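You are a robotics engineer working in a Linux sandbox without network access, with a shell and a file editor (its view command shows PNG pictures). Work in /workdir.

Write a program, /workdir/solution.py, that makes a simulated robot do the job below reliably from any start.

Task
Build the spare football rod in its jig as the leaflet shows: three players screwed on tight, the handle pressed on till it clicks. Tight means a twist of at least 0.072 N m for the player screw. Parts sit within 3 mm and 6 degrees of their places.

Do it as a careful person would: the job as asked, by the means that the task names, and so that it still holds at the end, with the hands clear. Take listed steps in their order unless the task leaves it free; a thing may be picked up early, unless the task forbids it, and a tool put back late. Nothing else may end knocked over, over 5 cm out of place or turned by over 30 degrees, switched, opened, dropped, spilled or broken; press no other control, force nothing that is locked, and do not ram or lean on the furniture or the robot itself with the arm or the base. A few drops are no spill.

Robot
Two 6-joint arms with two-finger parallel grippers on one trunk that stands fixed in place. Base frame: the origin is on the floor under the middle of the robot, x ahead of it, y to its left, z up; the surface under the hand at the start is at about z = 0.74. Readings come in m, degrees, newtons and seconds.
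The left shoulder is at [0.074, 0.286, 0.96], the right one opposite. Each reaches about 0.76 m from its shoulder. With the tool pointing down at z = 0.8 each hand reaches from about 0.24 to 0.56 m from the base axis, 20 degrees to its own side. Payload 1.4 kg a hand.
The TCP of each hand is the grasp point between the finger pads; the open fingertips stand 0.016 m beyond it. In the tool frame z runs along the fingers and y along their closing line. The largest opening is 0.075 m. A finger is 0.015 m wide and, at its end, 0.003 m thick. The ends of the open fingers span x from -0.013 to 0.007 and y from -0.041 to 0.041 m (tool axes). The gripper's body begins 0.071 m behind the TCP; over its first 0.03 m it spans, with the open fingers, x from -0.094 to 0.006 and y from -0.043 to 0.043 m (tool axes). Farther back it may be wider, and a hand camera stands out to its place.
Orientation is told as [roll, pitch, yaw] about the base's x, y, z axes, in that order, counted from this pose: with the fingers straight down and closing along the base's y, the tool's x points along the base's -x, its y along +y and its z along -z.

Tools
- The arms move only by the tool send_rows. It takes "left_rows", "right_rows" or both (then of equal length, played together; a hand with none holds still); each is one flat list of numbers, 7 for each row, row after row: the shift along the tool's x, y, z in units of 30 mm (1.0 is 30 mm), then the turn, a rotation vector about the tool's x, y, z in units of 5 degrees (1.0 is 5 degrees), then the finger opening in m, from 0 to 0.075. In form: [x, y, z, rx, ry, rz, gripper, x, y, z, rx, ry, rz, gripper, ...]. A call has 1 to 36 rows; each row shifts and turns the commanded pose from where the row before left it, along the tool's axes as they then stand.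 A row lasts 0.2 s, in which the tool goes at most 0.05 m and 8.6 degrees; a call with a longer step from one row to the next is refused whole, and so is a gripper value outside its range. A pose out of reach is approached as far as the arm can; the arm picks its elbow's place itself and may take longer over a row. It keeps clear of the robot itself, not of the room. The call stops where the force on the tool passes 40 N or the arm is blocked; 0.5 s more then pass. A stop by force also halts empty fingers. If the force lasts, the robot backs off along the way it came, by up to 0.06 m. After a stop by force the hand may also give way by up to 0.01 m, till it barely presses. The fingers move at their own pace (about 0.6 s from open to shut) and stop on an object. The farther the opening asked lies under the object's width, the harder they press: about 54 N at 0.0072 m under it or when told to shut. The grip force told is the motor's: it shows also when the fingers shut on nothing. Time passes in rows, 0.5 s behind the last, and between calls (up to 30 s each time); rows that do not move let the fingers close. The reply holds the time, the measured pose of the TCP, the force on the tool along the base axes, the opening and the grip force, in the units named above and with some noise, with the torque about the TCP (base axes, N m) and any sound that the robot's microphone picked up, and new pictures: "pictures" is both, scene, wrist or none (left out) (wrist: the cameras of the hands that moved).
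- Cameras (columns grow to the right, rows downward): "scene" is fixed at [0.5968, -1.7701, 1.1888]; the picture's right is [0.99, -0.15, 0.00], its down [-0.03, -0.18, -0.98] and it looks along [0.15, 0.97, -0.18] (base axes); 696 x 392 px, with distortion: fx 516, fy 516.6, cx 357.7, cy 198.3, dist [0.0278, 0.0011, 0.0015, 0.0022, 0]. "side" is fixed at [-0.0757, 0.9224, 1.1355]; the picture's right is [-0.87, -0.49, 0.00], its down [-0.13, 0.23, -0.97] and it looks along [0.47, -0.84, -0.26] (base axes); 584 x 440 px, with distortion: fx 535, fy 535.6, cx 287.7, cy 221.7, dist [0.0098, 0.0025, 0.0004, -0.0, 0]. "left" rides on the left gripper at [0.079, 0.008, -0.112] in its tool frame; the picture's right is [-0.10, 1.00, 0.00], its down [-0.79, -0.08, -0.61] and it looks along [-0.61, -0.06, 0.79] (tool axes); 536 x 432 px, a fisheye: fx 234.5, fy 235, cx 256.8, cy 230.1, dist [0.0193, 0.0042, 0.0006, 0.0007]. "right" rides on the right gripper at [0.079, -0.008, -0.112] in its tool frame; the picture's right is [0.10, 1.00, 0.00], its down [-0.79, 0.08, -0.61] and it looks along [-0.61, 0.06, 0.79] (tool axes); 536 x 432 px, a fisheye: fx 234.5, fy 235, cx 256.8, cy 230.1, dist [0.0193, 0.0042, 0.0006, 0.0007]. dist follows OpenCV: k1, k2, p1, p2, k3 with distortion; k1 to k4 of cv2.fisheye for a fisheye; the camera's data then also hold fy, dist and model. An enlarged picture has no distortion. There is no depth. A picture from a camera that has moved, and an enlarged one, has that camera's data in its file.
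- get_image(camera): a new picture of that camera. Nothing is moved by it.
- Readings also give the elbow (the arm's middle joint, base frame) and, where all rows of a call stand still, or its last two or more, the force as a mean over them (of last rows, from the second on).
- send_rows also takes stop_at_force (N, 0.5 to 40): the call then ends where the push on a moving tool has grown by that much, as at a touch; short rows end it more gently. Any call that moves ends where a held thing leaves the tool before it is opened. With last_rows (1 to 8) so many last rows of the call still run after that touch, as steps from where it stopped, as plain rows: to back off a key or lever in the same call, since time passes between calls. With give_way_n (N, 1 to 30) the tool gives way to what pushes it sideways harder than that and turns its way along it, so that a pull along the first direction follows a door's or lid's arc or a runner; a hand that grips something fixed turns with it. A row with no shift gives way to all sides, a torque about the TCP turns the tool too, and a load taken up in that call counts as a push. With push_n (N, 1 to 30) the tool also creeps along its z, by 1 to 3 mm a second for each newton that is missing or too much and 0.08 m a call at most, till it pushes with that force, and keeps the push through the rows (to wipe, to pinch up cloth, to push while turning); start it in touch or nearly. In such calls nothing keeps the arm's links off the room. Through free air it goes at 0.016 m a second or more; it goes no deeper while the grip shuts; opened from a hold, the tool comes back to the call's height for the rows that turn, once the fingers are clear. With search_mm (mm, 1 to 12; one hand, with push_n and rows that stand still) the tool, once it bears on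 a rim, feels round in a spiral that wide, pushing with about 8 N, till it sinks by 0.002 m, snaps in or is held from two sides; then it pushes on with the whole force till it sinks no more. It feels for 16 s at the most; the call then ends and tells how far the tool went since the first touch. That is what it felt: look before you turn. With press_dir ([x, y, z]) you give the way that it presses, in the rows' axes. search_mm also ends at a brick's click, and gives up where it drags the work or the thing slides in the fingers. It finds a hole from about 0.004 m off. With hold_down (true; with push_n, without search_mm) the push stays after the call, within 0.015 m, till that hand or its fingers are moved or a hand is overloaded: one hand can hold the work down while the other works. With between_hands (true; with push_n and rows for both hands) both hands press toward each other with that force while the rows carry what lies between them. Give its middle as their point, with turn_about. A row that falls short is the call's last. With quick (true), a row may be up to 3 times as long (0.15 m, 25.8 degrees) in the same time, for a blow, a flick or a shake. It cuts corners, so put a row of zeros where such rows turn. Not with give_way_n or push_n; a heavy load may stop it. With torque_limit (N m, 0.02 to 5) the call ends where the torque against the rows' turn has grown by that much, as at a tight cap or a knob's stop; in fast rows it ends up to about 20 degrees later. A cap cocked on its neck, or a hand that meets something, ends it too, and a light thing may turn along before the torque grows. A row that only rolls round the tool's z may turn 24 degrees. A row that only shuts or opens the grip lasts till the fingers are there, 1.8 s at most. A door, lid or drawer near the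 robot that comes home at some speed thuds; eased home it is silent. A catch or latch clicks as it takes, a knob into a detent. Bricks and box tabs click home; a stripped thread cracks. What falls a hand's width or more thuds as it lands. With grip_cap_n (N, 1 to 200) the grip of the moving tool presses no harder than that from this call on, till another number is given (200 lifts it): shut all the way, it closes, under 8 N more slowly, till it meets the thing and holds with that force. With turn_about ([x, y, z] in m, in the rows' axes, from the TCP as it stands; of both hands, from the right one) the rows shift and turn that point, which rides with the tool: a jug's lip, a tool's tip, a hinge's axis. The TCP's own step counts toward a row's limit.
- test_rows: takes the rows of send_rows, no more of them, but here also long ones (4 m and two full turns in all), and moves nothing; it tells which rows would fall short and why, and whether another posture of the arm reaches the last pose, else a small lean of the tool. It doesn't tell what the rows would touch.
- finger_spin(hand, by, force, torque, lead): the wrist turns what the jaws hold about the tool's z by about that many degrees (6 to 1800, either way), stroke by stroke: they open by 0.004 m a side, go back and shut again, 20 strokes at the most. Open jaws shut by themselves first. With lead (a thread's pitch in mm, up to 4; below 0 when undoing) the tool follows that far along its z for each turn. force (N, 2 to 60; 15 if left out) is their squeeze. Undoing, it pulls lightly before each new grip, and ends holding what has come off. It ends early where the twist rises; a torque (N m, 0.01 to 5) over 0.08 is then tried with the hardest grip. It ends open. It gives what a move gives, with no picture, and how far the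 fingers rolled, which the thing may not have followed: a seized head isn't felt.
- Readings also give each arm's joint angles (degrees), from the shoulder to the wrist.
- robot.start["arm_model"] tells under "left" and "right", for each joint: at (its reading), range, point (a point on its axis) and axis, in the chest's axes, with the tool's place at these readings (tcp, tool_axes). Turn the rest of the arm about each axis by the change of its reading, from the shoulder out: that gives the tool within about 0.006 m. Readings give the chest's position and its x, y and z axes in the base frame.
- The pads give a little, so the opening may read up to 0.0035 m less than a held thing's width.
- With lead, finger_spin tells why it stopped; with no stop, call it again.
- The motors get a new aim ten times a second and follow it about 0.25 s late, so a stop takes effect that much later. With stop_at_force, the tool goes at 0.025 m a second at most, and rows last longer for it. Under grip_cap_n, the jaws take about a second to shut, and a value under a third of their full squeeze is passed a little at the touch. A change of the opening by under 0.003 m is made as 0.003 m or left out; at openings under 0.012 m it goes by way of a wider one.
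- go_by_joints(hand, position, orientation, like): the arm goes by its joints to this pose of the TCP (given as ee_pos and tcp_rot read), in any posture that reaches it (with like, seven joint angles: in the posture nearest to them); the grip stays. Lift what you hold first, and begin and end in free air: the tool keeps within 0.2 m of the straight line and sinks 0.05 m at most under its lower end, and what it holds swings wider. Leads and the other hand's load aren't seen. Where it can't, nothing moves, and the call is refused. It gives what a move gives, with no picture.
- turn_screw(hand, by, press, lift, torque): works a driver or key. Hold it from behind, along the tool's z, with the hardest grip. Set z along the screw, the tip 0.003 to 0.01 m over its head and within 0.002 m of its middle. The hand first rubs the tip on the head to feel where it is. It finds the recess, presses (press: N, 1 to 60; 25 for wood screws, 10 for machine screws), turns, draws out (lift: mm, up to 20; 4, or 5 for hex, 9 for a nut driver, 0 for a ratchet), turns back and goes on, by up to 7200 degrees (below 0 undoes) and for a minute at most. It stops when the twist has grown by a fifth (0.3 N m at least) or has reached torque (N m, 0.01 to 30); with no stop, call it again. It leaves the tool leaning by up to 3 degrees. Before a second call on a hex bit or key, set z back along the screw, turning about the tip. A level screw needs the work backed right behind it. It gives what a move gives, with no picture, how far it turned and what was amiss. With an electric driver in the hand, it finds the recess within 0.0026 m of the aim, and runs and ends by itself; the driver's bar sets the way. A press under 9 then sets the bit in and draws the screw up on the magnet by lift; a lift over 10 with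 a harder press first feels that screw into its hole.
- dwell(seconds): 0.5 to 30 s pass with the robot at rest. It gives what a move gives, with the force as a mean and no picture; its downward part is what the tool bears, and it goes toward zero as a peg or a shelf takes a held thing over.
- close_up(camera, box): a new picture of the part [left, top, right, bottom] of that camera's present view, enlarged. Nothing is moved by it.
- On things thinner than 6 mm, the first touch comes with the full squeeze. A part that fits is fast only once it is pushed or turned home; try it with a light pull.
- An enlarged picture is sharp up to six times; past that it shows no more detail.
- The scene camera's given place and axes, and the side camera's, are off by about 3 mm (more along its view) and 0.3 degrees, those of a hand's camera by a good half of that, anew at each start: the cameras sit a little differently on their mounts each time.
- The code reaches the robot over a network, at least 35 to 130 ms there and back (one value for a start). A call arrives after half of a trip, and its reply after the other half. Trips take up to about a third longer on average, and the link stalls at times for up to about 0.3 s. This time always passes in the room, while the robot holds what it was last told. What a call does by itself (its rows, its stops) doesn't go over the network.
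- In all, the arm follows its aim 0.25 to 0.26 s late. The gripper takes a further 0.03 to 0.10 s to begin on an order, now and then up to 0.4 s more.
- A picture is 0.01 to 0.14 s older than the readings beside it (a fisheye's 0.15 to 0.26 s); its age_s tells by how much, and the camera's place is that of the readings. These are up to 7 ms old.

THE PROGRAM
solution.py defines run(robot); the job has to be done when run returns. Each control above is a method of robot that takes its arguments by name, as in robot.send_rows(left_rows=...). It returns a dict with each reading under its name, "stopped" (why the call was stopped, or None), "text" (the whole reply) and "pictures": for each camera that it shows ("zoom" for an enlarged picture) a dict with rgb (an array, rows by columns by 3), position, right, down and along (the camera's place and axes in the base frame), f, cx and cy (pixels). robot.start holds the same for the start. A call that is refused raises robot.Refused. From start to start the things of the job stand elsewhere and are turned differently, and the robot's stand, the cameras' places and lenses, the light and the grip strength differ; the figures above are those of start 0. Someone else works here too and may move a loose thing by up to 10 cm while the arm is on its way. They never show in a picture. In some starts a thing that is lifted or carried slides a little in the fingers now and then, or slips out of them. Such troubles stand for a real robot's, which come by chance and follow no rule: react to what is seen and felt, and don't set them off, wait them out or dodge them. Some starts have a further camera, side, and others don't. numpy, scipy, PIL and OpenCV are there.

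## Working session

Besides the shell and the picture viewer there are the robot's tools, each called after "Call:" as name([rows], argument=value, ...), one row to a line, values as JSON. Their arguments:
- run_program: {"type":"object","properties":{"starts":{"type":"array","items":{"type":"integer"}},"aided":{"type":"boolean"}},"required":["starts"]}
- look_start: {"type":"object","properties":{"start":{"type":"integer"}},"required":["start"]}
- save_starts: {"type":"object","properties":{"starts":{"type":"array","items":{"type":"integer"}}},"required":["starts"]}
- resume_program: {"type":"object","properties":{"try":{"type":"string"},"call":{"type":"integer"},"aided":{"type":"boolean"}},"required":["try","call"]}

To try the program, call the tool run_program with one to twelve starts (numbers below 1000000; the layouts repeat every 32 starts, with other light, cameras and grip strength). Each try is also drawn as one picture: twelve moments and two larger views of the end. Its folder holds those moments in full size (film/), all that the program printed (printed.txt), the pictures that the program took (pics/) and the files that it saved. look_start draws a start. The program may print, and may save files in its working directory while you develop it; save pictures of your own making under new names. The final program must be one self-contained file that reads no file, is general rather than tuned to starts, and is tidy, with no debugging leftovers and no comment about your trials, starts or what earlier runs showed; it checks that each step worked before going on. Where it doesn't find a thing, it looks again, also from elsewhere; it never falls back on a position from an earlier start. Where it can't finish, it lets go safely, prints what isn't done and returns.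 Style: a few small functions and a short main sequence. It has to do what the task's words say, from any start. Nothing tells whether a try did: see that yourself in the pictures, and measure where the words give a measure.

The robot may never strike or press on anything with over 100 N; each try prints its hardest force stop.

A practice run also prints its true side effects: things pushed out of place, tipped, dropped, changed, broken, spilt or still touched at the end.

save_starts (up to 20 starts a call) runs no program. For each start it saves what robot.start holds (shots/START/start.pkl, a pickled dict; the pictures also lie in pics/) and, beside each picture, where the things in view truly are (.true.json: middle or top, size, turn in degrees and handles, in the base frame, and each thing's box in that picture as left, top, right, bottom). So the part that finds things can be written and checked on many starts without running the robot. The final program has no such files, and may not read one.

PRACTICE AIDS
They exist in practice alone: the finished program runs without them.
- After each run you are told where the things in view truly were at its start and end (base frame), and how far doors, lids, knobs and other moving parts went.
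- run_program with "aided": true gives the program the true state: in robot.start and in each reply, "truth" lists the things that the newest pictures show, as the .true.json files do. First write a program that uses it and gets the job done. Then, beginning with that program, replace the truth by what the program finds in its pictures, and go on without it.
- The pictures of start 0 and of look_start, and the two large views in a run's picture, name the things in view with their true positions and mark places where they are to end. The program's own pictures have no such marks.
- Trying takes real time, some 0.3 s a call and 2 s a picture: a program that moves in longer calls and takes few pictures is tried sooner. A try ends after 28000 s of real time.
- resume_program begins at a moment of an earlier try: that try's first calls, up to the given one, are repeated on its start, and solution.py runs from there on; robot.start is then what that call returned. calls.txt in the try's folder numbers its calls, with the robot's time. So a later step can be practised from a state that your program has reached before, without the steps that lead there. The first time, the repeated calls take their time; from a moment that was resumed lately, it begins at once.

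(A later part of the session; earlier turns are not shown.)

Call:
run_program(starts=[140,141,142,143,144,145,146,147,148,149,150,151])

```text
start 140: the program ran to its end; ended at 1985 s after 1039 calls; force stops 0; side effects: none; picture: runs/056_start140/film.png
truly, at the start (base frame, m): drilled steel rod middle [0.599, 0.131, 0.762], turned 93.0 degrees; player back half middle [0.338, 0.582, 0.749], turned 177.0 degrees; player front half middle [0.315, 0.012, 0.747], turned -170.0 degrees; player back half middle [0.344, 0.334, 0.749], turned -57.0 degrees; player front half middle [0.327, -0.138, 0.747], turned -87.0 degrees; player back half middle [0.344, 0.18, 0.749], turned -1.0 degrees; player front half middle [0.429, -0.372, 0.747], turned -34.0 degrees; player screw middle [0.286, -0.272, 0.743], turned 158.0 degrees; player screw middle [0.365, -0.033, 0.743], turned 180.0 degrees; player screw middle [0.323, -0.207, 0.743], turned 95.0 degrees; rod handle middle [0.518, -0.209, 0.756], turned -104.0 degrees; electric cross screwdriver middle [0.55, -0.341, 0.899], turned 0.0 degrees; screw block middle [0.435, -0.19, 0.75], turned -90.0 degrees; way bar (green end pushed in: it drives in; red: o middle [0.55, -0.346, 0.848], slid to 0.005 (shut -0.005, open 0.005); electric cross screwdriver shaft middle [0.55, -0.34, 0.795], turned to -0.0 degrees (shut 0.0, open 360.0); tool block middle [0.55, -0.34, 0.775], turned 0.0 degrees
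truly, at the end (base frame, m): drilled steel rod middle [0.495, 0.11, 0.784], turned 12.0 degrees; player back half middle [0.475, 0.14, 0.779], turned -90.0 degrees; player front half middle [0.475, 0.33, 0.791], turned -90.0 degrees; player back half middle [0.475, -0.05, 0.779], turned -90.0 degrees; player front half middle [0.474, -0.05, 0.791], turned -91.0 degrees; player back half middle [0.475, 0.33, 0.779], turned -90.0 degrees; player front half middle [0.475, 0.14, 0.791], turned -90.0 degrees; player screw middle [0.495, -0.05, 0.786], turned -58.0 degrees; player screw middle [0.495, 0.33, 0.786], turned -71.0 degrees; player screw middle [0.495, 0.14, 0.786], turned -26.0 degrees; rod handle middle [0.494, -0.195, 0.784], turned 179.0 degrees; cross screwdriver middle [0.481, 0.493, 0.755], turned 5.0 degrees; electric cross screwdriver middle [0.55, -0.341, 0.899], turned 0.0 degrees; way bar (green end pushed in: it drives in; red: o middle [0.55, -0.346, 0.848], slid to 0.005 (shut -0.005, open 0.005); electric cross screwdriver shaft middle [0.55, -0.34, 0.795], turned to -0.0 degrees (shut 0.0, open 360.0); tool block middle [0.55, -0.34, 0.775], turned 0.0 degrees
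truly, parts that move: way bar (green end pushed in: it drives in; red: o slides from -5 (shut) to 5 (open) mm: 5 at the start, 5 to 5 on the way, 5 at the end; electric cross screwdriver shaft turns from 0 (shut) to 360 (open) degrees: -0 at the start, -0 to -0 on the way, -0 at the end
the left back half: it is not where it was
The rod is built.

start 141: the program ran to its end; ended at 2288 s after 1304 calls; force stops 0; side effects: none; picture: runs/056_start141/film.png
truly, at the start (base frame, m): drilled steel rod middle [0.612, 0.15, 0.762], turned 81.0 degrees; player back half middle [0.323, 0.505, 0.749], turned -162.0 degrees; player front half middle [0.318, 0.079, 0.747], turned 10.0 degrees; player back half middle [0.341, 0.355, 0.749], turned 97.0 degrees; player front half middle [0.343, -0.081, 0.747], turned 2.0 degrees; player back half middle [0.295, 0.207, 0.749], turned 42.0 degrees; player front half middle [0.334, -0.25, 0.747], turned 23.0 degrees; player screw middle [0.292, -0.043, 0.743], turned -137.0 degrees; player screw middle [0.46, -0.233, 0.743], turned 163.0 degrees; player screw middle [0.405, -0.272, 0.743], turned -141.0 degrees; rod handle middle [0.495, -0.15, 0.756], turned -83.0 degrees; screw block middle [0.435, -0.14, 0.75], turned -90.0 degrees; electric cross screwdriver middle [0.55, -0.291, 0.899], turned 0.0 degrees; way bar (green end pushed in: it drives in; red: o middle [0.55, -0.295, 0.848], slid to 0.005 (shut -0.005, open 0.005); electric cross screwdriver shaft middle [0.55, -0.29, 0.795], turned to -0.0 degrees (shut 0.0, open 360.0); tool block middle [0.55, -0.29, 0.775], turned 0.0 degrees
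truly, at the end (base frame, m): drilled steel rod middle [0.495, 0.161, 0.784], turned 8.0 degrees; player back half middle [0.475, 0.38, 0.779], turned -90.0 degrees; player front half middle [0.475, 0.381, 0.791], turned -90.0 degrees; player back half middle [0.475, 0.0, 0.779], turned -90.0 degrees; player front half middle [0.475, 0.0, 0.791], turned -90.0 degrees; player back half middle [0.475, 0.19, 0.779], turned -90.0 degrees; player front half middle [0.475, 0.19, 0.791], turned -90.0 degrees; player screw middle [0.495, 0.38, 0.786], turned -65.0 degrees; player screw middle [0.495, 0.19, 0.786], turned 93.0 degrees; player screw middle [0.495, 0.0, 0.786], turned -71.0 degrees; rod handle middle [0.494, -0.144, 0.784], turned 179.0 degrees; electric cross screwdriver middle [0.55, -0.291, 0.899], turned 0.0 degrees; cross screwdriver middle [0.554, 0.528, 0.755], turned -18.0 degrees; way bar (green end pushed in: it drives in; red: o middle [0.55, -0.295, 0.848], slid to 0.005 (shut -0.005, open 0.005); electric cross screwdriver shaft middle [0.55, -0.29, 0.795], turned to -0.0 degrees (shut 0.0, open 360.0)
truly, parts that move: way bar (green end pushed in: it drives in; red: o slides from -5 (shut) to 5 (open) mm: 5 at the start, 5 to 5 on the way, 5 at the end; electric cross screwdriver shaft turns from 0 (shut) to 360 (open) degrees: -0 at the start, -0 to -0 on the way, -0 at the end
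the right back half: it is not where it was
The rod is built.

start 142: the program ran to its end; ended at 2390 s after 1259 calls; force stops 0; side effects: none; picture: runs/056_start142/film.png
truly, at the start (base frame, m): drilled steel rod middle [0.623, 0.076, 0.762], turned 87.0 degrees; player back half middle [0.311, 0.346, 0.749], turned 3.0 degrees; player front half middle [0.325, -0.088, 0.747], turned 5.0 degrees; player back half middle [0.33, 0.203, 0.749], turned -2.0 degrees; player front half middle [0.36, -0.274, 0.747], turned 13.0 degrees; player back half middle [0.327, 0.059, 0.749], turned 165.0 degrees; player front half middle [0.39, -0.515, 0.747], turned 145.0 degrees; player screw middle [0.393, -0.101, 0.743], turned 179.0 degrees; player screw middle [0.427, -0.381, 0.743], turned 129.0 degrees; rod handle middle [0.551, -0.321, 0.756], turned -106.0 degrees; screw block middle [0.435, -0.29, 0.75], turned -90.0 degrees; electric cross screwdriver middle [0.55, -0.441, 0.899], turned 0.0 degrees; cross screwdriver middle [0.444, 0.435, 0.755], turned -28.0 degrees; way bar (green end pushed in: it drives in; red: o middle [0.55, -0.446, 0.848], slid to 0.005 (shut -0.005, open 0.005); electric cross screwdriver shaft middle [0.55, -0.44, 0.795], turned to -0.0 degrees (shut 0.0, open 360.0); tool block middle [0.55, -0.44, 0.775], turned 0.0 degrees
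truly, at the end (base frame, m): drilled steel rod middle [0.495, 0.01, 0.784], turned 3.0 degrees; player back half middle [0.475, 0.04, 0.779], turned -89.0 degrees; player front half middle [0.475, 0.04, 0.791], turned -90.0 degrees; player back half middle [0.475, 0.23, 0.779], turned -90.0 degrees; player front half middle [0.474, 0.23, 0.791], turned -90.0 degrees; player back half middle [0.475, -0.15, 0.779], turned -90.0 degrees; player front half middle [0.475, -0.15, 0.791], turned -90.0 degrees; player screw middle [0.495, 0.04, 0.786], turned -116.0 degrees; player screw middle [0.495, -0.15, 0.786], turned -50.0 degrees; player screw middle [0.495, 0.23, 0.786], turned -155.0 degrees; rod handle middle [0.496, -0.295, 0.784], turned 0.0 degrees; cross screwdriver middle [0.444, 0.435, 0.755], turned -28.0 degrees; electric cross screwdriver middle [0.55, -0.441, 0.899], turned 0.0 degrees; way bar (green end pushed in: it drives in; red: o middle [0.55, -0.446, 0.848], slid to 0.005 (shut -0.005, open 0.005); screw block middle [0.435, -0.29, 0.75], turned -90.0 degrees; electric cross screwdriver shaft middle [0.55, -0.44, 0.795], turned to -0.0 degrees (shut 0.0, open 360.0)
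truly, parts that move: way bar (green end pushed in: it drives in; red: o slides from -5 (shut) to 5 (open) mm: 5 at the start, 5 to 5 on the way, 5 at the end; electric cross screwdriver shaft turns from 0 (shut) to 360 (open) degrees: -0 at the start, -0 to -0 on the way, -0 at the end
the left front half: it is not where it was
the left front half: the hand does not get down to it
the left front half: the hand does not get down to it
the left front half: the hand does not get down to it
setting the middle screw: it is not where it was
setting the middle screw: the fingers did not shut on it
The rod is built.

start 143: the program ran to its end; ended at 2142 s after 1161 calls; force stops 0; side effects: none; picture: runs/056_start143/film.png
truly, at the start (base frame, m): drilled steel rod middle [0.605, 0.09, 0.762], turned 90.0 degrees; player back half middle [0.305, 0.374, 0.749], turned 1.0 degrees; player front half middle [0.356, 0.011, 0.747], turned -72.0 degrees; player back half middle [0.411, 0.351, 0.749], turned 95.0 degrees; player front half middle [0.354, -0.167, 0.747], turned 0.0 degrees; player back half middle [0.365, 0.188, 0.749], turned -1.0 degrees; player front half middle [0.41, -0.42, 0.747], turned -123.0 degrees; player screw middle [0.367, -0.274, 0.743], turned 160.0 degrees; player screw middle [0.36, -0.325, 0.743], turned -140.0 degrees; rod handle middle [0.561, -0.285, 0.756], turned -106.0 degrees; screw block middle [0.435, -0.29, 0.75], turned -90.0 degrees; cross screwdriver middle [0.479, 0.44, 0.755], turned 9.0 degrees; electric cross screwdriver middle [0.55, -0.441, 0.899], turned 0.0 degrees; way bar (green end pushed in: it drives in; red: o middle [0.55, -0.446, 0.848], slid to 0.005 (shut -0.005, open 0.005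); electric cross screwdriver shaft middle [0.55, -0.44, 0.795], turned to -0.0 degrees (shut 0.0, open 360.0); tool block middle [0.55, -0.44, 0.775], turned 0.0 degrees
truly, at the end (base frame, m): drilled steel rod middle [0.494, 0.01, 0.784], turned 50.0 degrees; player back half middle [0.475, -0.15, 0.779], turned -90.0 degrees; player front half middle [0.474, 0.23, 0.791], turned -90.0 degrees; player back half middle [0.475, 0.04, 0.779], turned -90.0 degrees; player front half middle [0.474, -0.149, 0.791], turned -90.0 degrees; player back half middle [0.475, 0.23, 0.779], turned -90.0 degrees; player front half middle [0.474, 0.041, 0.791], turned -90.0 degrees; player screw middle [0.495, 0.23, 0.786], turned -7.0 degrees; player screw middle [0.495, -0.15, 0.786], turned -62.0 degrees; rod handle middle [0.494, -0.295, 0.784], turned 176.0 degrees; cross screwdriver middle [0.479, 0.44, 0.755], turned 9.0 degrees; electric cross screwdriver middle [0.55, -0.441, 0.899], turned 0.0 degrees; way bar (green end pushed in: it drives in; red: o middle [0.55, -0.446, 0.848], slid to 0.005 (shut -0.005, open 0.005); screw block middle [0.435, -0.29, 0.75], turned -90.0 degrees; electric cross screwdriver shaft middle [0.55, -0.44, 0.795], turned to -0.0 degrees (shut 0.0, open 360.0); tool block middle [0.55, -0.44, 0.775], turned 0.0 degrees
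truly, parts that move: way bar (green end pushed in: it drives in; red: o slides from -5 (shut) to 5 (open) mm: 5 at the start, 5 to 5 on the way, 5 at the end; electric cross screwdriver shaft turns from 0 (shut) to 360 (open) degrees: -0 at the start, -0 to -0 on the way, -0 at the end
The rod is built.

start 144: the program ran to its end; ended at 2321 s after 1309 calls; force stops 0; side effects: none; picture: runs/056_start144/film.png
truly, at the start (base frame, m): drilled steel rod middle [0.627, 0.195, 0.762], turned 93.0 degrees; player back half middle [0.383, 0.661, 0.749], turned 77.0 degrees; player front half middle [0.382, 0.169, 0.747], turned 178.0 degrees; player back half middle [0.295, 0.207, 0.749], turned -9.0 degrees; player front half middle [0.334, -0.156, 0.747], turned 100.0 degrees; player back half middle [0.386, 0.314, 0.749], turned 174.0 degrees; player front half middle [0.394, -0.308, 0.747], turned -74.0 degrees; player screw middle [0.321, -0.214, 0.743], turned -174.0 degrees; player screw middle [0.395, -0.236, 0.743], turned 137.0 degrees; rod handle middle [0.51, -0.105, 0.756], turned -80.0 degrees; electric cross screwdriver middle [0.55, -0.291, 0.899], turned 0.0 degrees; screw block middle [0.435, -0.14, 0.75], turned -90.0 degrees; way bar (green end pushed in: it drives in; red: o middle [0.55, -0.296, 0.848], slid to 0.005 (shut -0.005, open 0.005); tool block middle [0.55, -0.29, 0.775], turned 0.0 degrees; rod rest middle [0.627, 0.195, 0.751], turned -87.0 degrees
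truly, at the end (base frame, m): drilled steel rod middle [0.495, 0.159, 0.784], turned 1.0 degrees; player back half middle [0.475, 0.19, 0.779], turned -90.0 degrees; player front half middle [0.475, 0.189, 0.791], turned -90.0 degrees; player back half middle [0.475, 0.379, 0.779], turned -90.0 degrees; player front half middle [0.474, 0.38, 0.791], turned -90.0 degrees; player back half middle [0.475, 0.0, 0.779], turned -90.0 degrees; player front half middle [0.475, -0.001, 0.791], turned -90.0 degrees; player screw middle [0.495, 0.379, 0.786], turned -60.0 degrees; player screw middle [0.495, 0.0, 0.786], turned -97.0 degrees; rod handle middle [0.496, -0.146, 0.784], turned 0.0 degrees; electric cross screwdriver middle [0.55, -0.291, 0.899], turned 0.0 degrees; way bar (green end pushed in: it drives in; red: o middle [0.55, -0.296, 0.848], slid to 0.005 (shut -0.005, open 0.005); cross screwdriver middle [0.558, 0.579, 0.755], turned -24.0 degrees; electric cross screwdriver shaft middle [0.55, -0.29, 0.795], turned to -0.0 degrees (shut 0.0, open 360.0)
truly, parts that move: way bar (green end pushed in: it drives in; red: o slides from -5 (shut) to 5 (open) mm: 5 at the start, 5 to 5 on the way, 5 at the end; electric cross screwdriver shaft turns from 0 (shut) to 360 (open) degrees: -0 at the start, -0 to -0 on the way, -0 at the end
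The rod is built.

start 145: the program ran to its end; ended at 2152 s after 1105 calls; force stops 0; side effects: none; picture: runs/056_start145/film.png
truly, at the start (base frame, m): drilled steel rod middle [0.569, 0.168, 0.762], turned 88.0 degrees; player back half middle [0.299, 0.371, 0.749], turned -48.0 degrees; player front half middle [0.288, -0.03, 0.747], turned 0.0 degrees; player back half middle [0.296, 0.233, 0.749], turned -66.0 degrees; player front half middle [0.294, -0.162, 0.747], turned 168.0 degrees; player back half middle [0.284, 0.088, 0.749], turned 56.0 degrees; player front half middle [0.277, -0.299, 0.747], turned -43.0 degrees; player screw middle [0.526, -0.191, 0.743], turned -89.0 degrees; player screw middle [0.371, -0.449, 0.743], turned -127.0 degrees; rod handle middle [0.607, -0.235, 0.756], turned -112.0 degrees; screw block middle [0.385, -0.24, 0.75], turned -90.0 degrees; electric cross screwdriver middle [0.5, -0.391, 0.899], turned 0.0 degrees; cross screwdriver middle [0.389, 0.484, 0.755], turned 9.0 degrees; way bar (green end pushed in: it drives in; red: o middle [0.5, -0.396, 0.848], slid to 0.005 (shut -0.005, open 0.005); electric cross screwdriver shaft middle [0.5, -0.39, 0.795], turned to -0.0 degrees (shut 0.0, open 360.0); tool block middle [0.5, -0.39, 0.775], turned 0.0 degrees
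truly, at the end (base frame, m): drilled steel rod middle [0.445, 0.061, 0.784], turned 179.0 degrees; player back half middle [0.425, 0.09, 0.779], turned -90.0 degrees; player front half middle [0.425, -0.1, 0.791], turned -91.0 degrees; player back half middle [0.425, 0.28, 0.779], turned -90.0 degrees; player front half middle [0.424, 0.28, 0.791], turned -90.0 degrees; player back half middle [0.425, -0.1, 0.779], turned -90.0 degrees; player front half middle [0.425, 0.091, 0.791], turned -89.0 degrees; player screw middle [0.445, 0.28, 0.786], turned -14.0 degrees; player screw middle [0.445, -0.1, 0.786], turned -39.0 degrees; rod handle middle [0.445, -0.244, 0.784], turned 0.0 degrees; cross screwdriver middle [0.389, 0.484, 0.755], turned 9.0 degrees; electric cross screwdriver middle [0.5, -0.391, 0.899], turned 0.0 degrees; way bar (green end pushed in: it drives in; red: o middle [0.5, -0.396, 0.848], slid to 0.005 (shut -0.005, open 0.005); electric cross screwdriver shaft middle [0.5, -0.39, 0.795], turned to -0.0 degrees (shut 0.0, open 360.0); tool block middle [0.5, -0.39, 0.775], turned 0.0 degrees; screw block middle [0.385, -0.24, 0.75], turned -90.0 degrees
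truly, parts that move: way bar (green end pushed in: it drives in; red: o slides from -5 (shut) to 5 (open) mm: 5 at the start, 5 to 5 on the way, 5 at the end; electric cross screwdriver shaft turns from 0 (shut) to 360 (open) degrees: -0 at the start, -0 to -0 on the way, -0 at the end
The rod is built.

start 146: the program ran to its end; ended at 2017 s after 1354 calls; force stops 0; side effects: none; picture: runs/056_start146/film.png
truly, at the start (base frame, m): drilled steel rod middle [0.608, 0.143, 0.762], turned 90.0 degrees; player back half middle [0.388, 0.568, 0.749], turned -176.0 degrees; player front half middle [0.376, 0.066, 0.747], turned 9.0 degrees; player back half middle [0.338, 0.37, 0.749], turned -74.0 degrees; player front half middle [0.353, -0.101, 0.747], turned -161.0 degrees; player back half middle [0.346, 0.195, 0.749], turned -80.0 degrees; player front half middle [0.341, -0.294, 0.747], turned -57.0 degrees; player screw middle [0.344, -0.205, 0.743], turned -143.0 degrees; player screw middle [0.287, -0.054, 0.743], turned 147.0 degrees; rod handle middle [0.515, -0.225, 0.756], turned -95.0 degrees; screw block middle [0.435, -0.19, 0.75], turned -90.0 degrees; electric cross screwdriver middle [0.55, -0.341, 0.899], turned 0.0 degrees; way bar (green end pushed in: it drives in; red: o middle [0.55, -0.345, 0.848], slid to 0.005 (shut -0.005, open 0.005); electric cross screwdriver shaft middle [0.55, -0.34, 0.795], turned to -0.0 degrees (shut 0.0, open 360.0); tool block middle [0.55, -0.34, 0.775], turned 0.0 degrees
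truly, at the end (base frame, m): drilled steel rod middle [0.495, 0.109, 0.784], turned 5.0 degrees; player back half middle [0.475, 0.141, 0.779], turned -90.0 degrees; player front half middle [0.475, -0.05, 0.791], turned -90.0 degrees; player back half middle [0.474, 0.331, 0.779], turned -90.0 degrees; player front half middle [0.474, 0.33, 0.791], turned -90.0 degrees; player back half middle [0.475, -0.049, 0.779], turned -90.0 degrees; player front half middle [0.475, 0.14, 0.791], turned -90.0 degrees; player screw middle [0.315, -0.168, 0.743], turned -156.0 degrees; player screw middle [0.494, 0.331, 0.791], turned 163.0 degrees; rod handle middle [0.553, -0.239, 0.756], turned 1.0 degrees; electric cross screwdriver middle [0.55, -0.341, 0.899], turned 0.0 degrees; way bar (green end pushed in: it drives in; red: o middle [0.55, -0.345, 0.848], slid to 0.005 (shut -0.005, open 0.005); electric cross screwdriver shaft middle [0.55, -0.34, 0.795], turned to -0.0 degrees (shut 0.0, open 360.0); tool block middle [0.55, -0.34, 0.775], turned 0.0 degrees; cross screwdriver middle [0.571, 0.508, 0.755], turned 18.0 degrees; screw block middle [0.435, -0.19, 0.75], turned -90.0 degrees
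truly, parts that move: way bar (green end pushed in: it drives in; red: o slides from -5 (shut) to 5 (open) mm: 5 at the start, 5 to 5 on the way, 5 at the end; electric cross screwdriver shaft turns from 0 (shut) to 360 (open) degrees: -0 at the start, -0 to -0 on the way, -0 at the end
the right front half: it is not where it was
setting the right screw: no screw stands in the hole
setting the right screw: it has swung in the fingers
setting the right screw: it has swung in the fingers
setting the right screw: it has swung in the fingers
setting the right screw: the fingers did not shut on it
setting the right screw: it is not where it was
setting the right screw: it has swung in the fingers
setting the right screw: it has swung in the fingers
setting the right screw: it did not go in
setting the right screw: it did not go in
setting the right screw: it has swung in the fingers
setting the right screw: the arm was stopped: stopped in row 5 (right hand): the held thing left the tool; the commanded pose is now the measured one
Not done: setting the right screw, setting the middle screw, tightening the left screw, tightening the right screw, tightening the middle screw, the handle.

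start 147: the program ran to its end; ended at 1290 s after 837 calls; force stops 0; side effects: none; picture: runs/056_start147/film.png
truly, at the start (base frame, m): drilled steel rod middle [0.627, 0.241, 0.762], turned 87.0 degrees; player back half middle [0.311, 0.501, 0.749], turned 2.0 degrees; player front half middle [0.368, 0.015, 0.747], turned 171.0 degrees; player back half middle [0.343, 0.384, 0.749], turned -74.0 degrees; player front half middle [0.343, -0.104, 0.747], turned -127.0 degrees; player back half middle [0.353, 0.226, 0.749], turned -8.0 degrees; player front half middle [0.444, -0.313, 0.747], turned 178.0 degrees; player screw middle [0.457, -0.06, 0.743], turned 137.0 degrees; player screw middle [0.313, 0.039, 0.743], turned 141.0 degrees; player screw middle [0.732, -0.091, 0.743], turned 159.0 degrees; rod handle middle [0.552, -0.167, 0.756], turned -91.0 degrees; screw block middle [0.435, -0.14, 0.75], turned -90.0 degrees; electric cross screwdriver middle [0.55, -0.291, 0.899], turned 0.0 degrees; way bar (green end pushed in: it drives in; red: o middle [0.55, -0.295, 0.848], slid to 0.005 (shut -0.005, open 0.005); electric cross screwdriver shaft middle [0.55, -0.29, 0.795], turned to -0.0 degrees (shut 0.0, open 360.0); tool block middle [0.55, -0.29, 0.775], turned 0.0 degrees
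truly, at the end (base frame, m): drilled steel rod middle [0.495, 0.16, 0.784], turned 3.0 degrees; player back half middle [0.475, 0.191, 0.779], turned -90.0 degrees; player front half middle [0.475, 0.381, 0.791], turned -90.0 degrees; player back half middle [0.475, 0.381, 0.779], turned -90.0 degrees; player front half middle [0.475, 0.001, 0.791], turned -89.0 degrees; player back half middle [0.475, 0.001, 0.779], turned -90.0 degrees; player front half middle [0.475, 0.191, 0.791], turned -90.0 degrees; player screw middle [0.463, -0.052, 0.743], turned -74.0 degrees; player screw middle [0.495, 0.381, 0.791], turned 163.0 degrees; rod handle middle [0.552, -0.167, 0.756], turned -91.0 degrees; cross screwdriver middle [0.498, 0.594, 0.755], turned -2.0 degrees; electric cross screwdriver middle [0.55, -0.291, 0.899], turned 0.0 degrees; way bar (green end pushed in: it drives in; red: o middle [0.55, -0.295, 0.848], slid to 0.005 (shut -0.005, open 0.005)
truly, parts that move: way bar (green end pushed in: it drives in; red: o slides from -5 (shut) to 5 (open) mm: 5 at the start, 5 to 5 on the way, 5 at the end; electric cross screwdriver shaft turns from 0 (shut) to 360 (open) degrees: -0 at the start, -0 to -0 on the way, -0 at the end
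setting the right screw: the arm was stopped: stopped in row 5 (right hand): the held thing left the tool; the commanded pose is now the measured one
setting the right screw: no hand gets at it
setting the right screw: no hand gets at it
setting the middle screw: no hand gets at it
setting the middle screw: no hand gets at it
setting the middle screw: no hand gets at it
setting the middle screw: no hand gets at it
setting the middle screw: no hand gets at it
setting the middle screw: no hand gets at it
setting the middle screw: no hand gets at it
setting the middle screw: no hand gets at it
setting the middle screw: no hand gets at it
setting the middle screw: no hand gets at it
setting the middle screw: no hand gets at it
setting the middle screw: no hand gets at it
Not done: setting the middle screw, tightening the left screw, tightening the right screw, tightening the middle screw, the handle.

start 148: the program ran to its end; ended at 2846 s after 1580 calls; force stops 0; side effects: none; picture: runs/056_start148/film.png
truly, at the start (base frame, m): drilled steel rod middle [0.588, 0.088, 0.762], turned 91.0 degrees; player back half middle [0.345, 0.53, 0.749], turned -110.0 degrees; player front half middle [0.31, -0.041, 0.747], turned 7.0 degrees; player back half middle [0.346, 0.246, 0.749], turned 150.0 degrees; player front half middle [0.357, -0.153, 0.747], turned -88.0 degrees; player back half middle [0.334, 0.086, 0.749], turned 108.0 degrees; player front half middle [0.348, -0.351, 0.747], turned -69.0 degrees; player screw middle [0.376, 0.005, 0.743], turned -161.0 degrees; rod handle middle [0.53, -0.286, 0.756], turned -90.0 degrees; screw block middle [0.435, -0.24, 0.75], turned -90.0 degrees; electric cross screwdriver middle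 [0.55, -0.391, 0.899], turned 0.0 degrees; way bar (green end pushed in: it drives in; red: o middle [0.55, -0.395, 0.848], slid to 0.005 (shut -0.005, open 0.005); electric cross screwdriver shaft middle [0.55, -0.39, 0.795], turned to -0.0 degrees (shut 0.0, open 360.0); tool block middle [0.55, -0.39, 0.775], turned 0.0 degrees; rod rest middle [0.588, 0.088, 0.751], turned -89.0 degrees
truly, at the end (base frame, m): drilled steel rod middle [0.494, 0.061, 0.784], turned 178.0 degrees; player back half middle [0.475, 0.09, 0.779], turned -90.0 degrees; player front half middle [0.474, -0.099, 0.791], turned -89.0 degrees; player back half middle [0.475, 0.28, 0.779], turned -90.0 degrees; player front half middle [0.474, 0.28, 0.791], turned -90.0 degrees; player back half middle [0.475, -0.1, 0.779], turned -90.0 degrees; player front half middle [0.474, 0.091, 0.791], turned -90.0 degrees; player screw middle [0.495, -0.1, 0.786], turned -152.0 degrees; rod handle middle [0.494, -0.244, 0.784], turned 1.0 degrees; electric cross screwdriver middle [0.55, -0.391, 0.899], turned 0.0 degrees; way bar (green end pushed in: it drives in; red: o middle [0.55, -0.395, 0.848], slid to 0.005 (shut -0.005, open 0.005); electric cross screwdriver shaft middle [0.55, -0.39, 0.795], turned to -0.0 degrees (shut 0.0, open 360.0); screw block middle [0.435, -0.24, 0.75], turned -90.0 degrees; cross screwdriver middle [0.561, 0.479, 0.755], turned -3.0 degrees; tool block middle [0.55, -0.39, 0.775], turned 0.0 degrees
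truly, parts that move: way bar (green end pushed in: it drives in; red: o slides from -5 (shut) to 5 (open) mm: 5 at the start, 5 to 5 on the way, 5 at the end; electric cross screwdriver shaft turns from 0 (shut) to 360 (open) degrees: -0 at the start, -0 to -0 on the way, -0 at the end; blue keeper rod collar slides from -110 (shut) to 110 (open) mm: 0 at the start, 0 to 0 on the way, 0 at the end
setting the right screw: the fingers did not shut on it
setting the right screw: it is not where it was
setting the right screw: it has moved
setting the middle screw: it has moved
setting the middle screw: it has moved
setting the middle screw: it has moved
setting the middle screw: it has moved
setting the middle screw: it has moved
setting the middle screw: it has moved
setting the middle screw: it has moved
setting the middle screw: the arm was stopped: stopped in row 23 (right hand): the held thing left the tool; the commanded pose is now the measured one
The rod is built.

start 149: the program ran to its end; ended at 2199 s after 1247 calls; force stops 0; side effects: none; picture: runs/056_start149/film.png
truly, at the start (base frame, m): drilled steel rod middle [0.628, 0.213, 0.762], turned 91.0 degrees; player back half middle [0.329, 0.45, 0.749], turned 7.0 degrees; player front half middle [0.353, 0.067, 0.747], turned -91.0 degrees; player back half middle [0.358, 0.301, 0.749], turned -18.0 degrees; player front half middle [0.341, -0.027, 0.747], turned -166.0 degrees; player back half middle [0.356, 0.17, 0.749], turned -3.0 degrees; player front half middle [0.392, -0.344, 0.747], turned -116.0 degrees; player screw middle [0.369, -0.199, 0.743], turned -166.0 degrees; player screw middle [0.378, -0.24, 0.743], turned 114.0 degrees; rod handle middle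 [0.555, -0.198, 0.756], turned -89.0 degrees; screw block middle [0.435, -0.19, 0.75], turned -90.0 degrees; electric cross screwdriver middle [0.55, -0.341, 0.899], turned 0.0 degrees; way bar (green end pushed in: it drives in; red: o middle [0.55, -0.346, 0.848], slid to 0.005 (shut -0.005, open 0.005); electric cross screwdriver shaft middle [0.55, -0.34, 0.795], turned to -0.0 degrees (shut 0.0, open 360.0); tool block middle [0.55, -0.34, 0.775], turned 0.0 degrees; rod rest middle [0.628, 0.213, 0.751], turned -89.0 degrees
truly, at the end (base frame, m): drilled steel rod middle [0.495, 0.11, 0.784], turned 1.0 degrees; player back half middle [0.475, 0.14, 0.779], turned -90.0 degrees; player front half middle [0.475, 0.331, 0.791], turned -90.0 degrees; player back half middle [0.475, 0.33, 0.779], turned -90.0 degrees; player front half middle [0.474, -0.05, 0.791], turned -90.0 degrees; player back half middle [0.475, -0.05, 0.779], turned -90.0 degrees; player front half middle [0.475, 0.14, 0.791], turned -90.0 degrees; player screw middle [0.495, -0.05, 0.786], turned -40.0 degrees; player screw middle [0.495, 0.33, 0.786], turned -69.0 degrees; rod handle middle [0.494, -0.195, 0.784], turned 0.0 degrees; cross screwdriver middle [0.477, 0.49, 0.755], turned -26.0 degrees; electric cross screwdriver middle [0.55, -0.341, 0.899], turned 0.0 degrees; way bar (green end pushed in: it drives in; red: o middle [0.55, -0.346, 0.848], slid to 0.005 (shut -0.005, open 0.005); electric cross screwdriver shaft middle [0.55, -0.34, 0.795], turned to -0.0 degrees (shut 0.0, open 360.0); tool block middle [0.55, -0.34, 0.775], turned 0.0 degrees; screw block middle [0.435, -0.19, 0.75], turned -90.0 degrees
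truly, parts that move: way bar (green end pushed in: it drives in; red: o slides from -5 (shut) to 5 (open) mm: 5 at the start, 5 to 5 on the way, 5 at the end; electric cross screwdriver shaft turns from 0 (shut) to 360 (open) degrees: -0 at the start, -0 to -0 on the way, -0 at the end
setting the left screw: it is not where it was
The rod is built.

start 150: the program ran to its end; ended at 2369 s after 1359 calls; force stops 0; side effects: none; picture: runs/056_start150/film.png
truly, at the start (base frame, m): drilled steel rod middle [0.635, 0.215, 0.762], turned 91.0 degrees; player back half middle [0.338, 0.568, 0.749], turned -25.0 degrees; player front half middle [0.339, 0.087, 0.747], turned -6.0 degrees; player back half middle [0.372, 0.384, 0.749], turned -165.0 degrees; player front half middle [0.368, -0.091, 0.747], turned -3.0 degrees; player back half middle [0.326, 0.239, 0.749], turned 5.0 degrees; player front half middle [0.375, -0.296, 0.747], turned -62.0 degrees; player screw middle [0.367, -0.227, 0.743], turned 55.0 degrees; player screw middle [0.321, -0.075, 0.743], turned -159.0 degrees; player screw middle [0.391, 0.124, 0.743], turned 153.0 degrees; rod handle middle [0.54, -0.141, 0.756], turned -62.0 degrees; screw block middle [0.435, -0.14, 0.75], turned -90.0 degrees; electric cross screwdriver middle [0.55, -0.291, 0.899], turned 0.0 degrees; way bar (green end pushed in: it drives in; red: o middle [0.55, -0.295, 0.848], slid to 0.005 (shut -0.005, open 0.005); electric cross screwdriver shaft middle [0.55, -0.29, 0.795], turned to -0.0 degrees (shut 0.0, open 360.0); tool block middle [0.55, -0.29, 0.775], turned 0.0 degrees
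truly, at the end (base frame, m): drilled steel rod middle [0.495, 0.16, 0.784], turned 48.0 degrees; player back half middle [0.475, 0.38, 0.779], turned -90.0 degrees; player front half middle [0.475, 0.38, 0.791], turned -90.0 degrees; player back half middle [0.475, 0.19, 0.779], turned -90.0 degrees; player front half middle [0.475, 0.001, 0.791], turned -90.0 degrees; player back half middle [0.475, 0.0, 0.779], turned -90.0 degrees; player front half middle [0.475, 0.191, 0.791], turned -90.0 degrees; player screw middle [0.495, 0.0, 0.786], turned 10.0 degrees; player screw middle [0.495, 0.38, 0.786], turned 16.0 degrees; player screw middle [0.495, 0.19, 0.786], turned -17.0 degrees; rod handle middle [0.495, -0.145, 0.784], turned 0.0 degrees; electric cross screwdriver middle [0.55, -0.291, 0.899], turned 0.0 degrees; cross screwdriver middle [0.538, 0.58, 0.755], turned 8.0 degrees; way bar (green end pushed in: it drives in; red: o middle [0.55, -0.295, 0.848], slid to 0.005 (shut -0.005, open 0.005); electric cross screwdriver shaft middle [0.55, -0.29, 0.795], turned to -0.0 degrees (shut 0.0, open 360.0)
truly, parts that move: way bar (green end pushed in: it drives in; red: o slides from -5 (shut) to 5 (open) mm: 5 at the start, 5 to 5 on the way, 5 at the end; electric cross screwdriver shaft turns from 0 (shut) to 360 (open) degrees: -0 at the start, -0 to -0 on the way, -0 at the end
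the middle back half: the arm was stopped: stopped in row 3 (left hand): the held thing left the tool; the commanded pose is now the measured one
The rod is built.

start 151: the program ran to its end; ended at 2166 s after 1215 calls; force stops 0; side effects: none; picture: runs/056_start151/film.png
truly, at the start (base frame, m): drilled steel rod middle [0.637, 0.128, 0.762], turned 93.0 degrees; player back half middle [0.344, 0.403, 0.749], turned -12.0 degrees; player front half middle [0.366, -0.015, 0.747], turned 46.0 degrees; player back half middle [0.327, 0.27, 0.749], turned 104.0 degrees; player front half middle [0.323, -0.163, 0.747], turned -2.0 degrees; player back half middle [0.362, 0.122, 0.749], turned 31.0 degrees; player front half middle [0.294, -0.347, 0.747], turned -31.0 degrees; player screw middle [0.404, -0.486, 0.743], turned -119.0 degrees; player screw middle [0.413, -0.212, 0.743], turned -145.0 degrees; rod handle middle [0.533, -0.301, 0.756], turned -101.0 degrees; screw block middle [0.435, -0.29, 0.75], turned -90.0 degrees; electric cross screwdriver middle [0.55, -0.441, 0.899], turned 0.0 degrees; cross screwdriver middle [0.493, 0.376, 0.755], turned 4.0 degrees; way bar (green end pushed in: it drives in; red: o middle [0.55, -0.446, 0.848], slid to 0.005 (shut -0.005, open 0.005); electric cross screwdriver shaft middle [0.55, -0.44, 0.795], turned to -0.0 degrees (shut 0.0, open 360.0); tool block middle [0.55, -0.44, 0.775], turned 0.0 degrees
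truly, at the end (base frame, m): drilled steel rod middle [0.495, 0.01, 0.784], turned 19.0 degrees; player back half middle [0.475, 0.23, 0.779], turned -90.0 degrees; player front half middle [0.475, 0.23, 0.791], turned -90.0 degrees; player back half middle [0.475, 0.04, 0.779], turned -90.0 degrees; player front half middle [0.475, -0.15, 0.791], turned -90.0 degrees; player back half middle [0.475, -0.15, 0.779], turned -90.0 degrees; player front half middle [0.475, 0.04, 0.791], turned -90.0 degrees; player screw middle [0.495, -0.15, 0.786], turned 5.0 degrees; player screw middle [0.495, 0.23, 0.786], turned -53.0 degrees; rod handle middle [0.495, -0.295, 0.784], turned 175.0 degrees; electric cross screwdriver middle [0.55, -0.441, 0.899], turned 0.0 degrees; cross screwdriver middle [0.493, 0.376, 0.755], turned 4.0 degrees; way bar (green end pushed in: it drives in; red: o middle [0.55, -0.446, 0.848], slid to 0.005 (shut -0.005, open 0.005); screw block middle [0.435, -0.29, 0.75], turned -90.0 degrees; electric cross screwdriver shaft middle [0.55, -0.44, 0.795], turned to -0.0 degrees (shut 0.0, open 360.0); tool block middle [0.55, -0.44, 0.775], turned 0.0 degrees
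truly, parts that move: way bar (green end pushed in: it drives in; red: o slides from -5 (shut) to 5 (open) mm: 5 at the start, 5 to 5 on the way, 5 at the end; electric cross screwdriver shaft turns from 0 (shut) to 360 (open) degrees: -0 at the start, -0 to -0 on the way, -0 at the end
The rod is built.
```

```bash
cd /workdir; ls runs/056_start146; ls runs/056_start146/pics | wc -l; ls runs/056_start146/pics | sed -n 1,12p; sed -n '1,6p;700,706p' runs/056_start146/calls.txt | cut -c1-260; cat runs/056_start146/printed.txt | head -5
```

```text
calls.txt
film
film.png
pics
printed.txt
solution.py
542
000_left.json
000_left.png
000_right.json
000_right.png
000_scene.json
000_scene.png
000_side.json
000_side.png
001_left.json
001_left.png
002_right.json
002_right.png
1 0.3 s get_image
2 2.0 s get_image
3 3.5 s close_up
4 3.7 s test_rows
5 10.2 s send_rows
6 11.6 s test_rows
700 1049.2 s send_rows
701 1050.6 s send_rows
702 1052.5 s send_rows
703 1054.3 s send_rows
704 1056.5 s send_rows
705 1057.9 s send_rows
706 1058.3 s close_up
the right front half: it is not where it was
setting the right screw: no screw stands in the hole
setting the right screw: it has swung in the fingers
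setting the right screw: it has swung in the fingers
setting the right screw: it has swung in the fingers
```

```bash
cd /workdir; ls; wc -l src/*.py solution.py; ls runs | tail -15; cmp solution.py dev/final_v9.py && echo same
```

```text
build.sh
dev
final.py
mkstate.py
mkstates.py
mont.py
n.sh
notes.txt
pics
runs
shots
show.py
solution.py
src
start0
strip.py
wrap.py
   163 src/a_geometry.py
   205 src/b_vision.py
   179 src/c_shapes.py
   253 src/d_arm.py
   134 src/e_bench.py
   312 src/f_find.py
   386 src/g_carry.py
   457 src/h_build.py
    54 src/i_main.py
  2153 solution.py
  4296 total
053_start102
054_start103
055_start100
056_start140
056_start141
056_start142
056_start143
056_start144
056_start145
056_start146
056_start147
056_start148
056_start149
056_start150
056_start151
same
```

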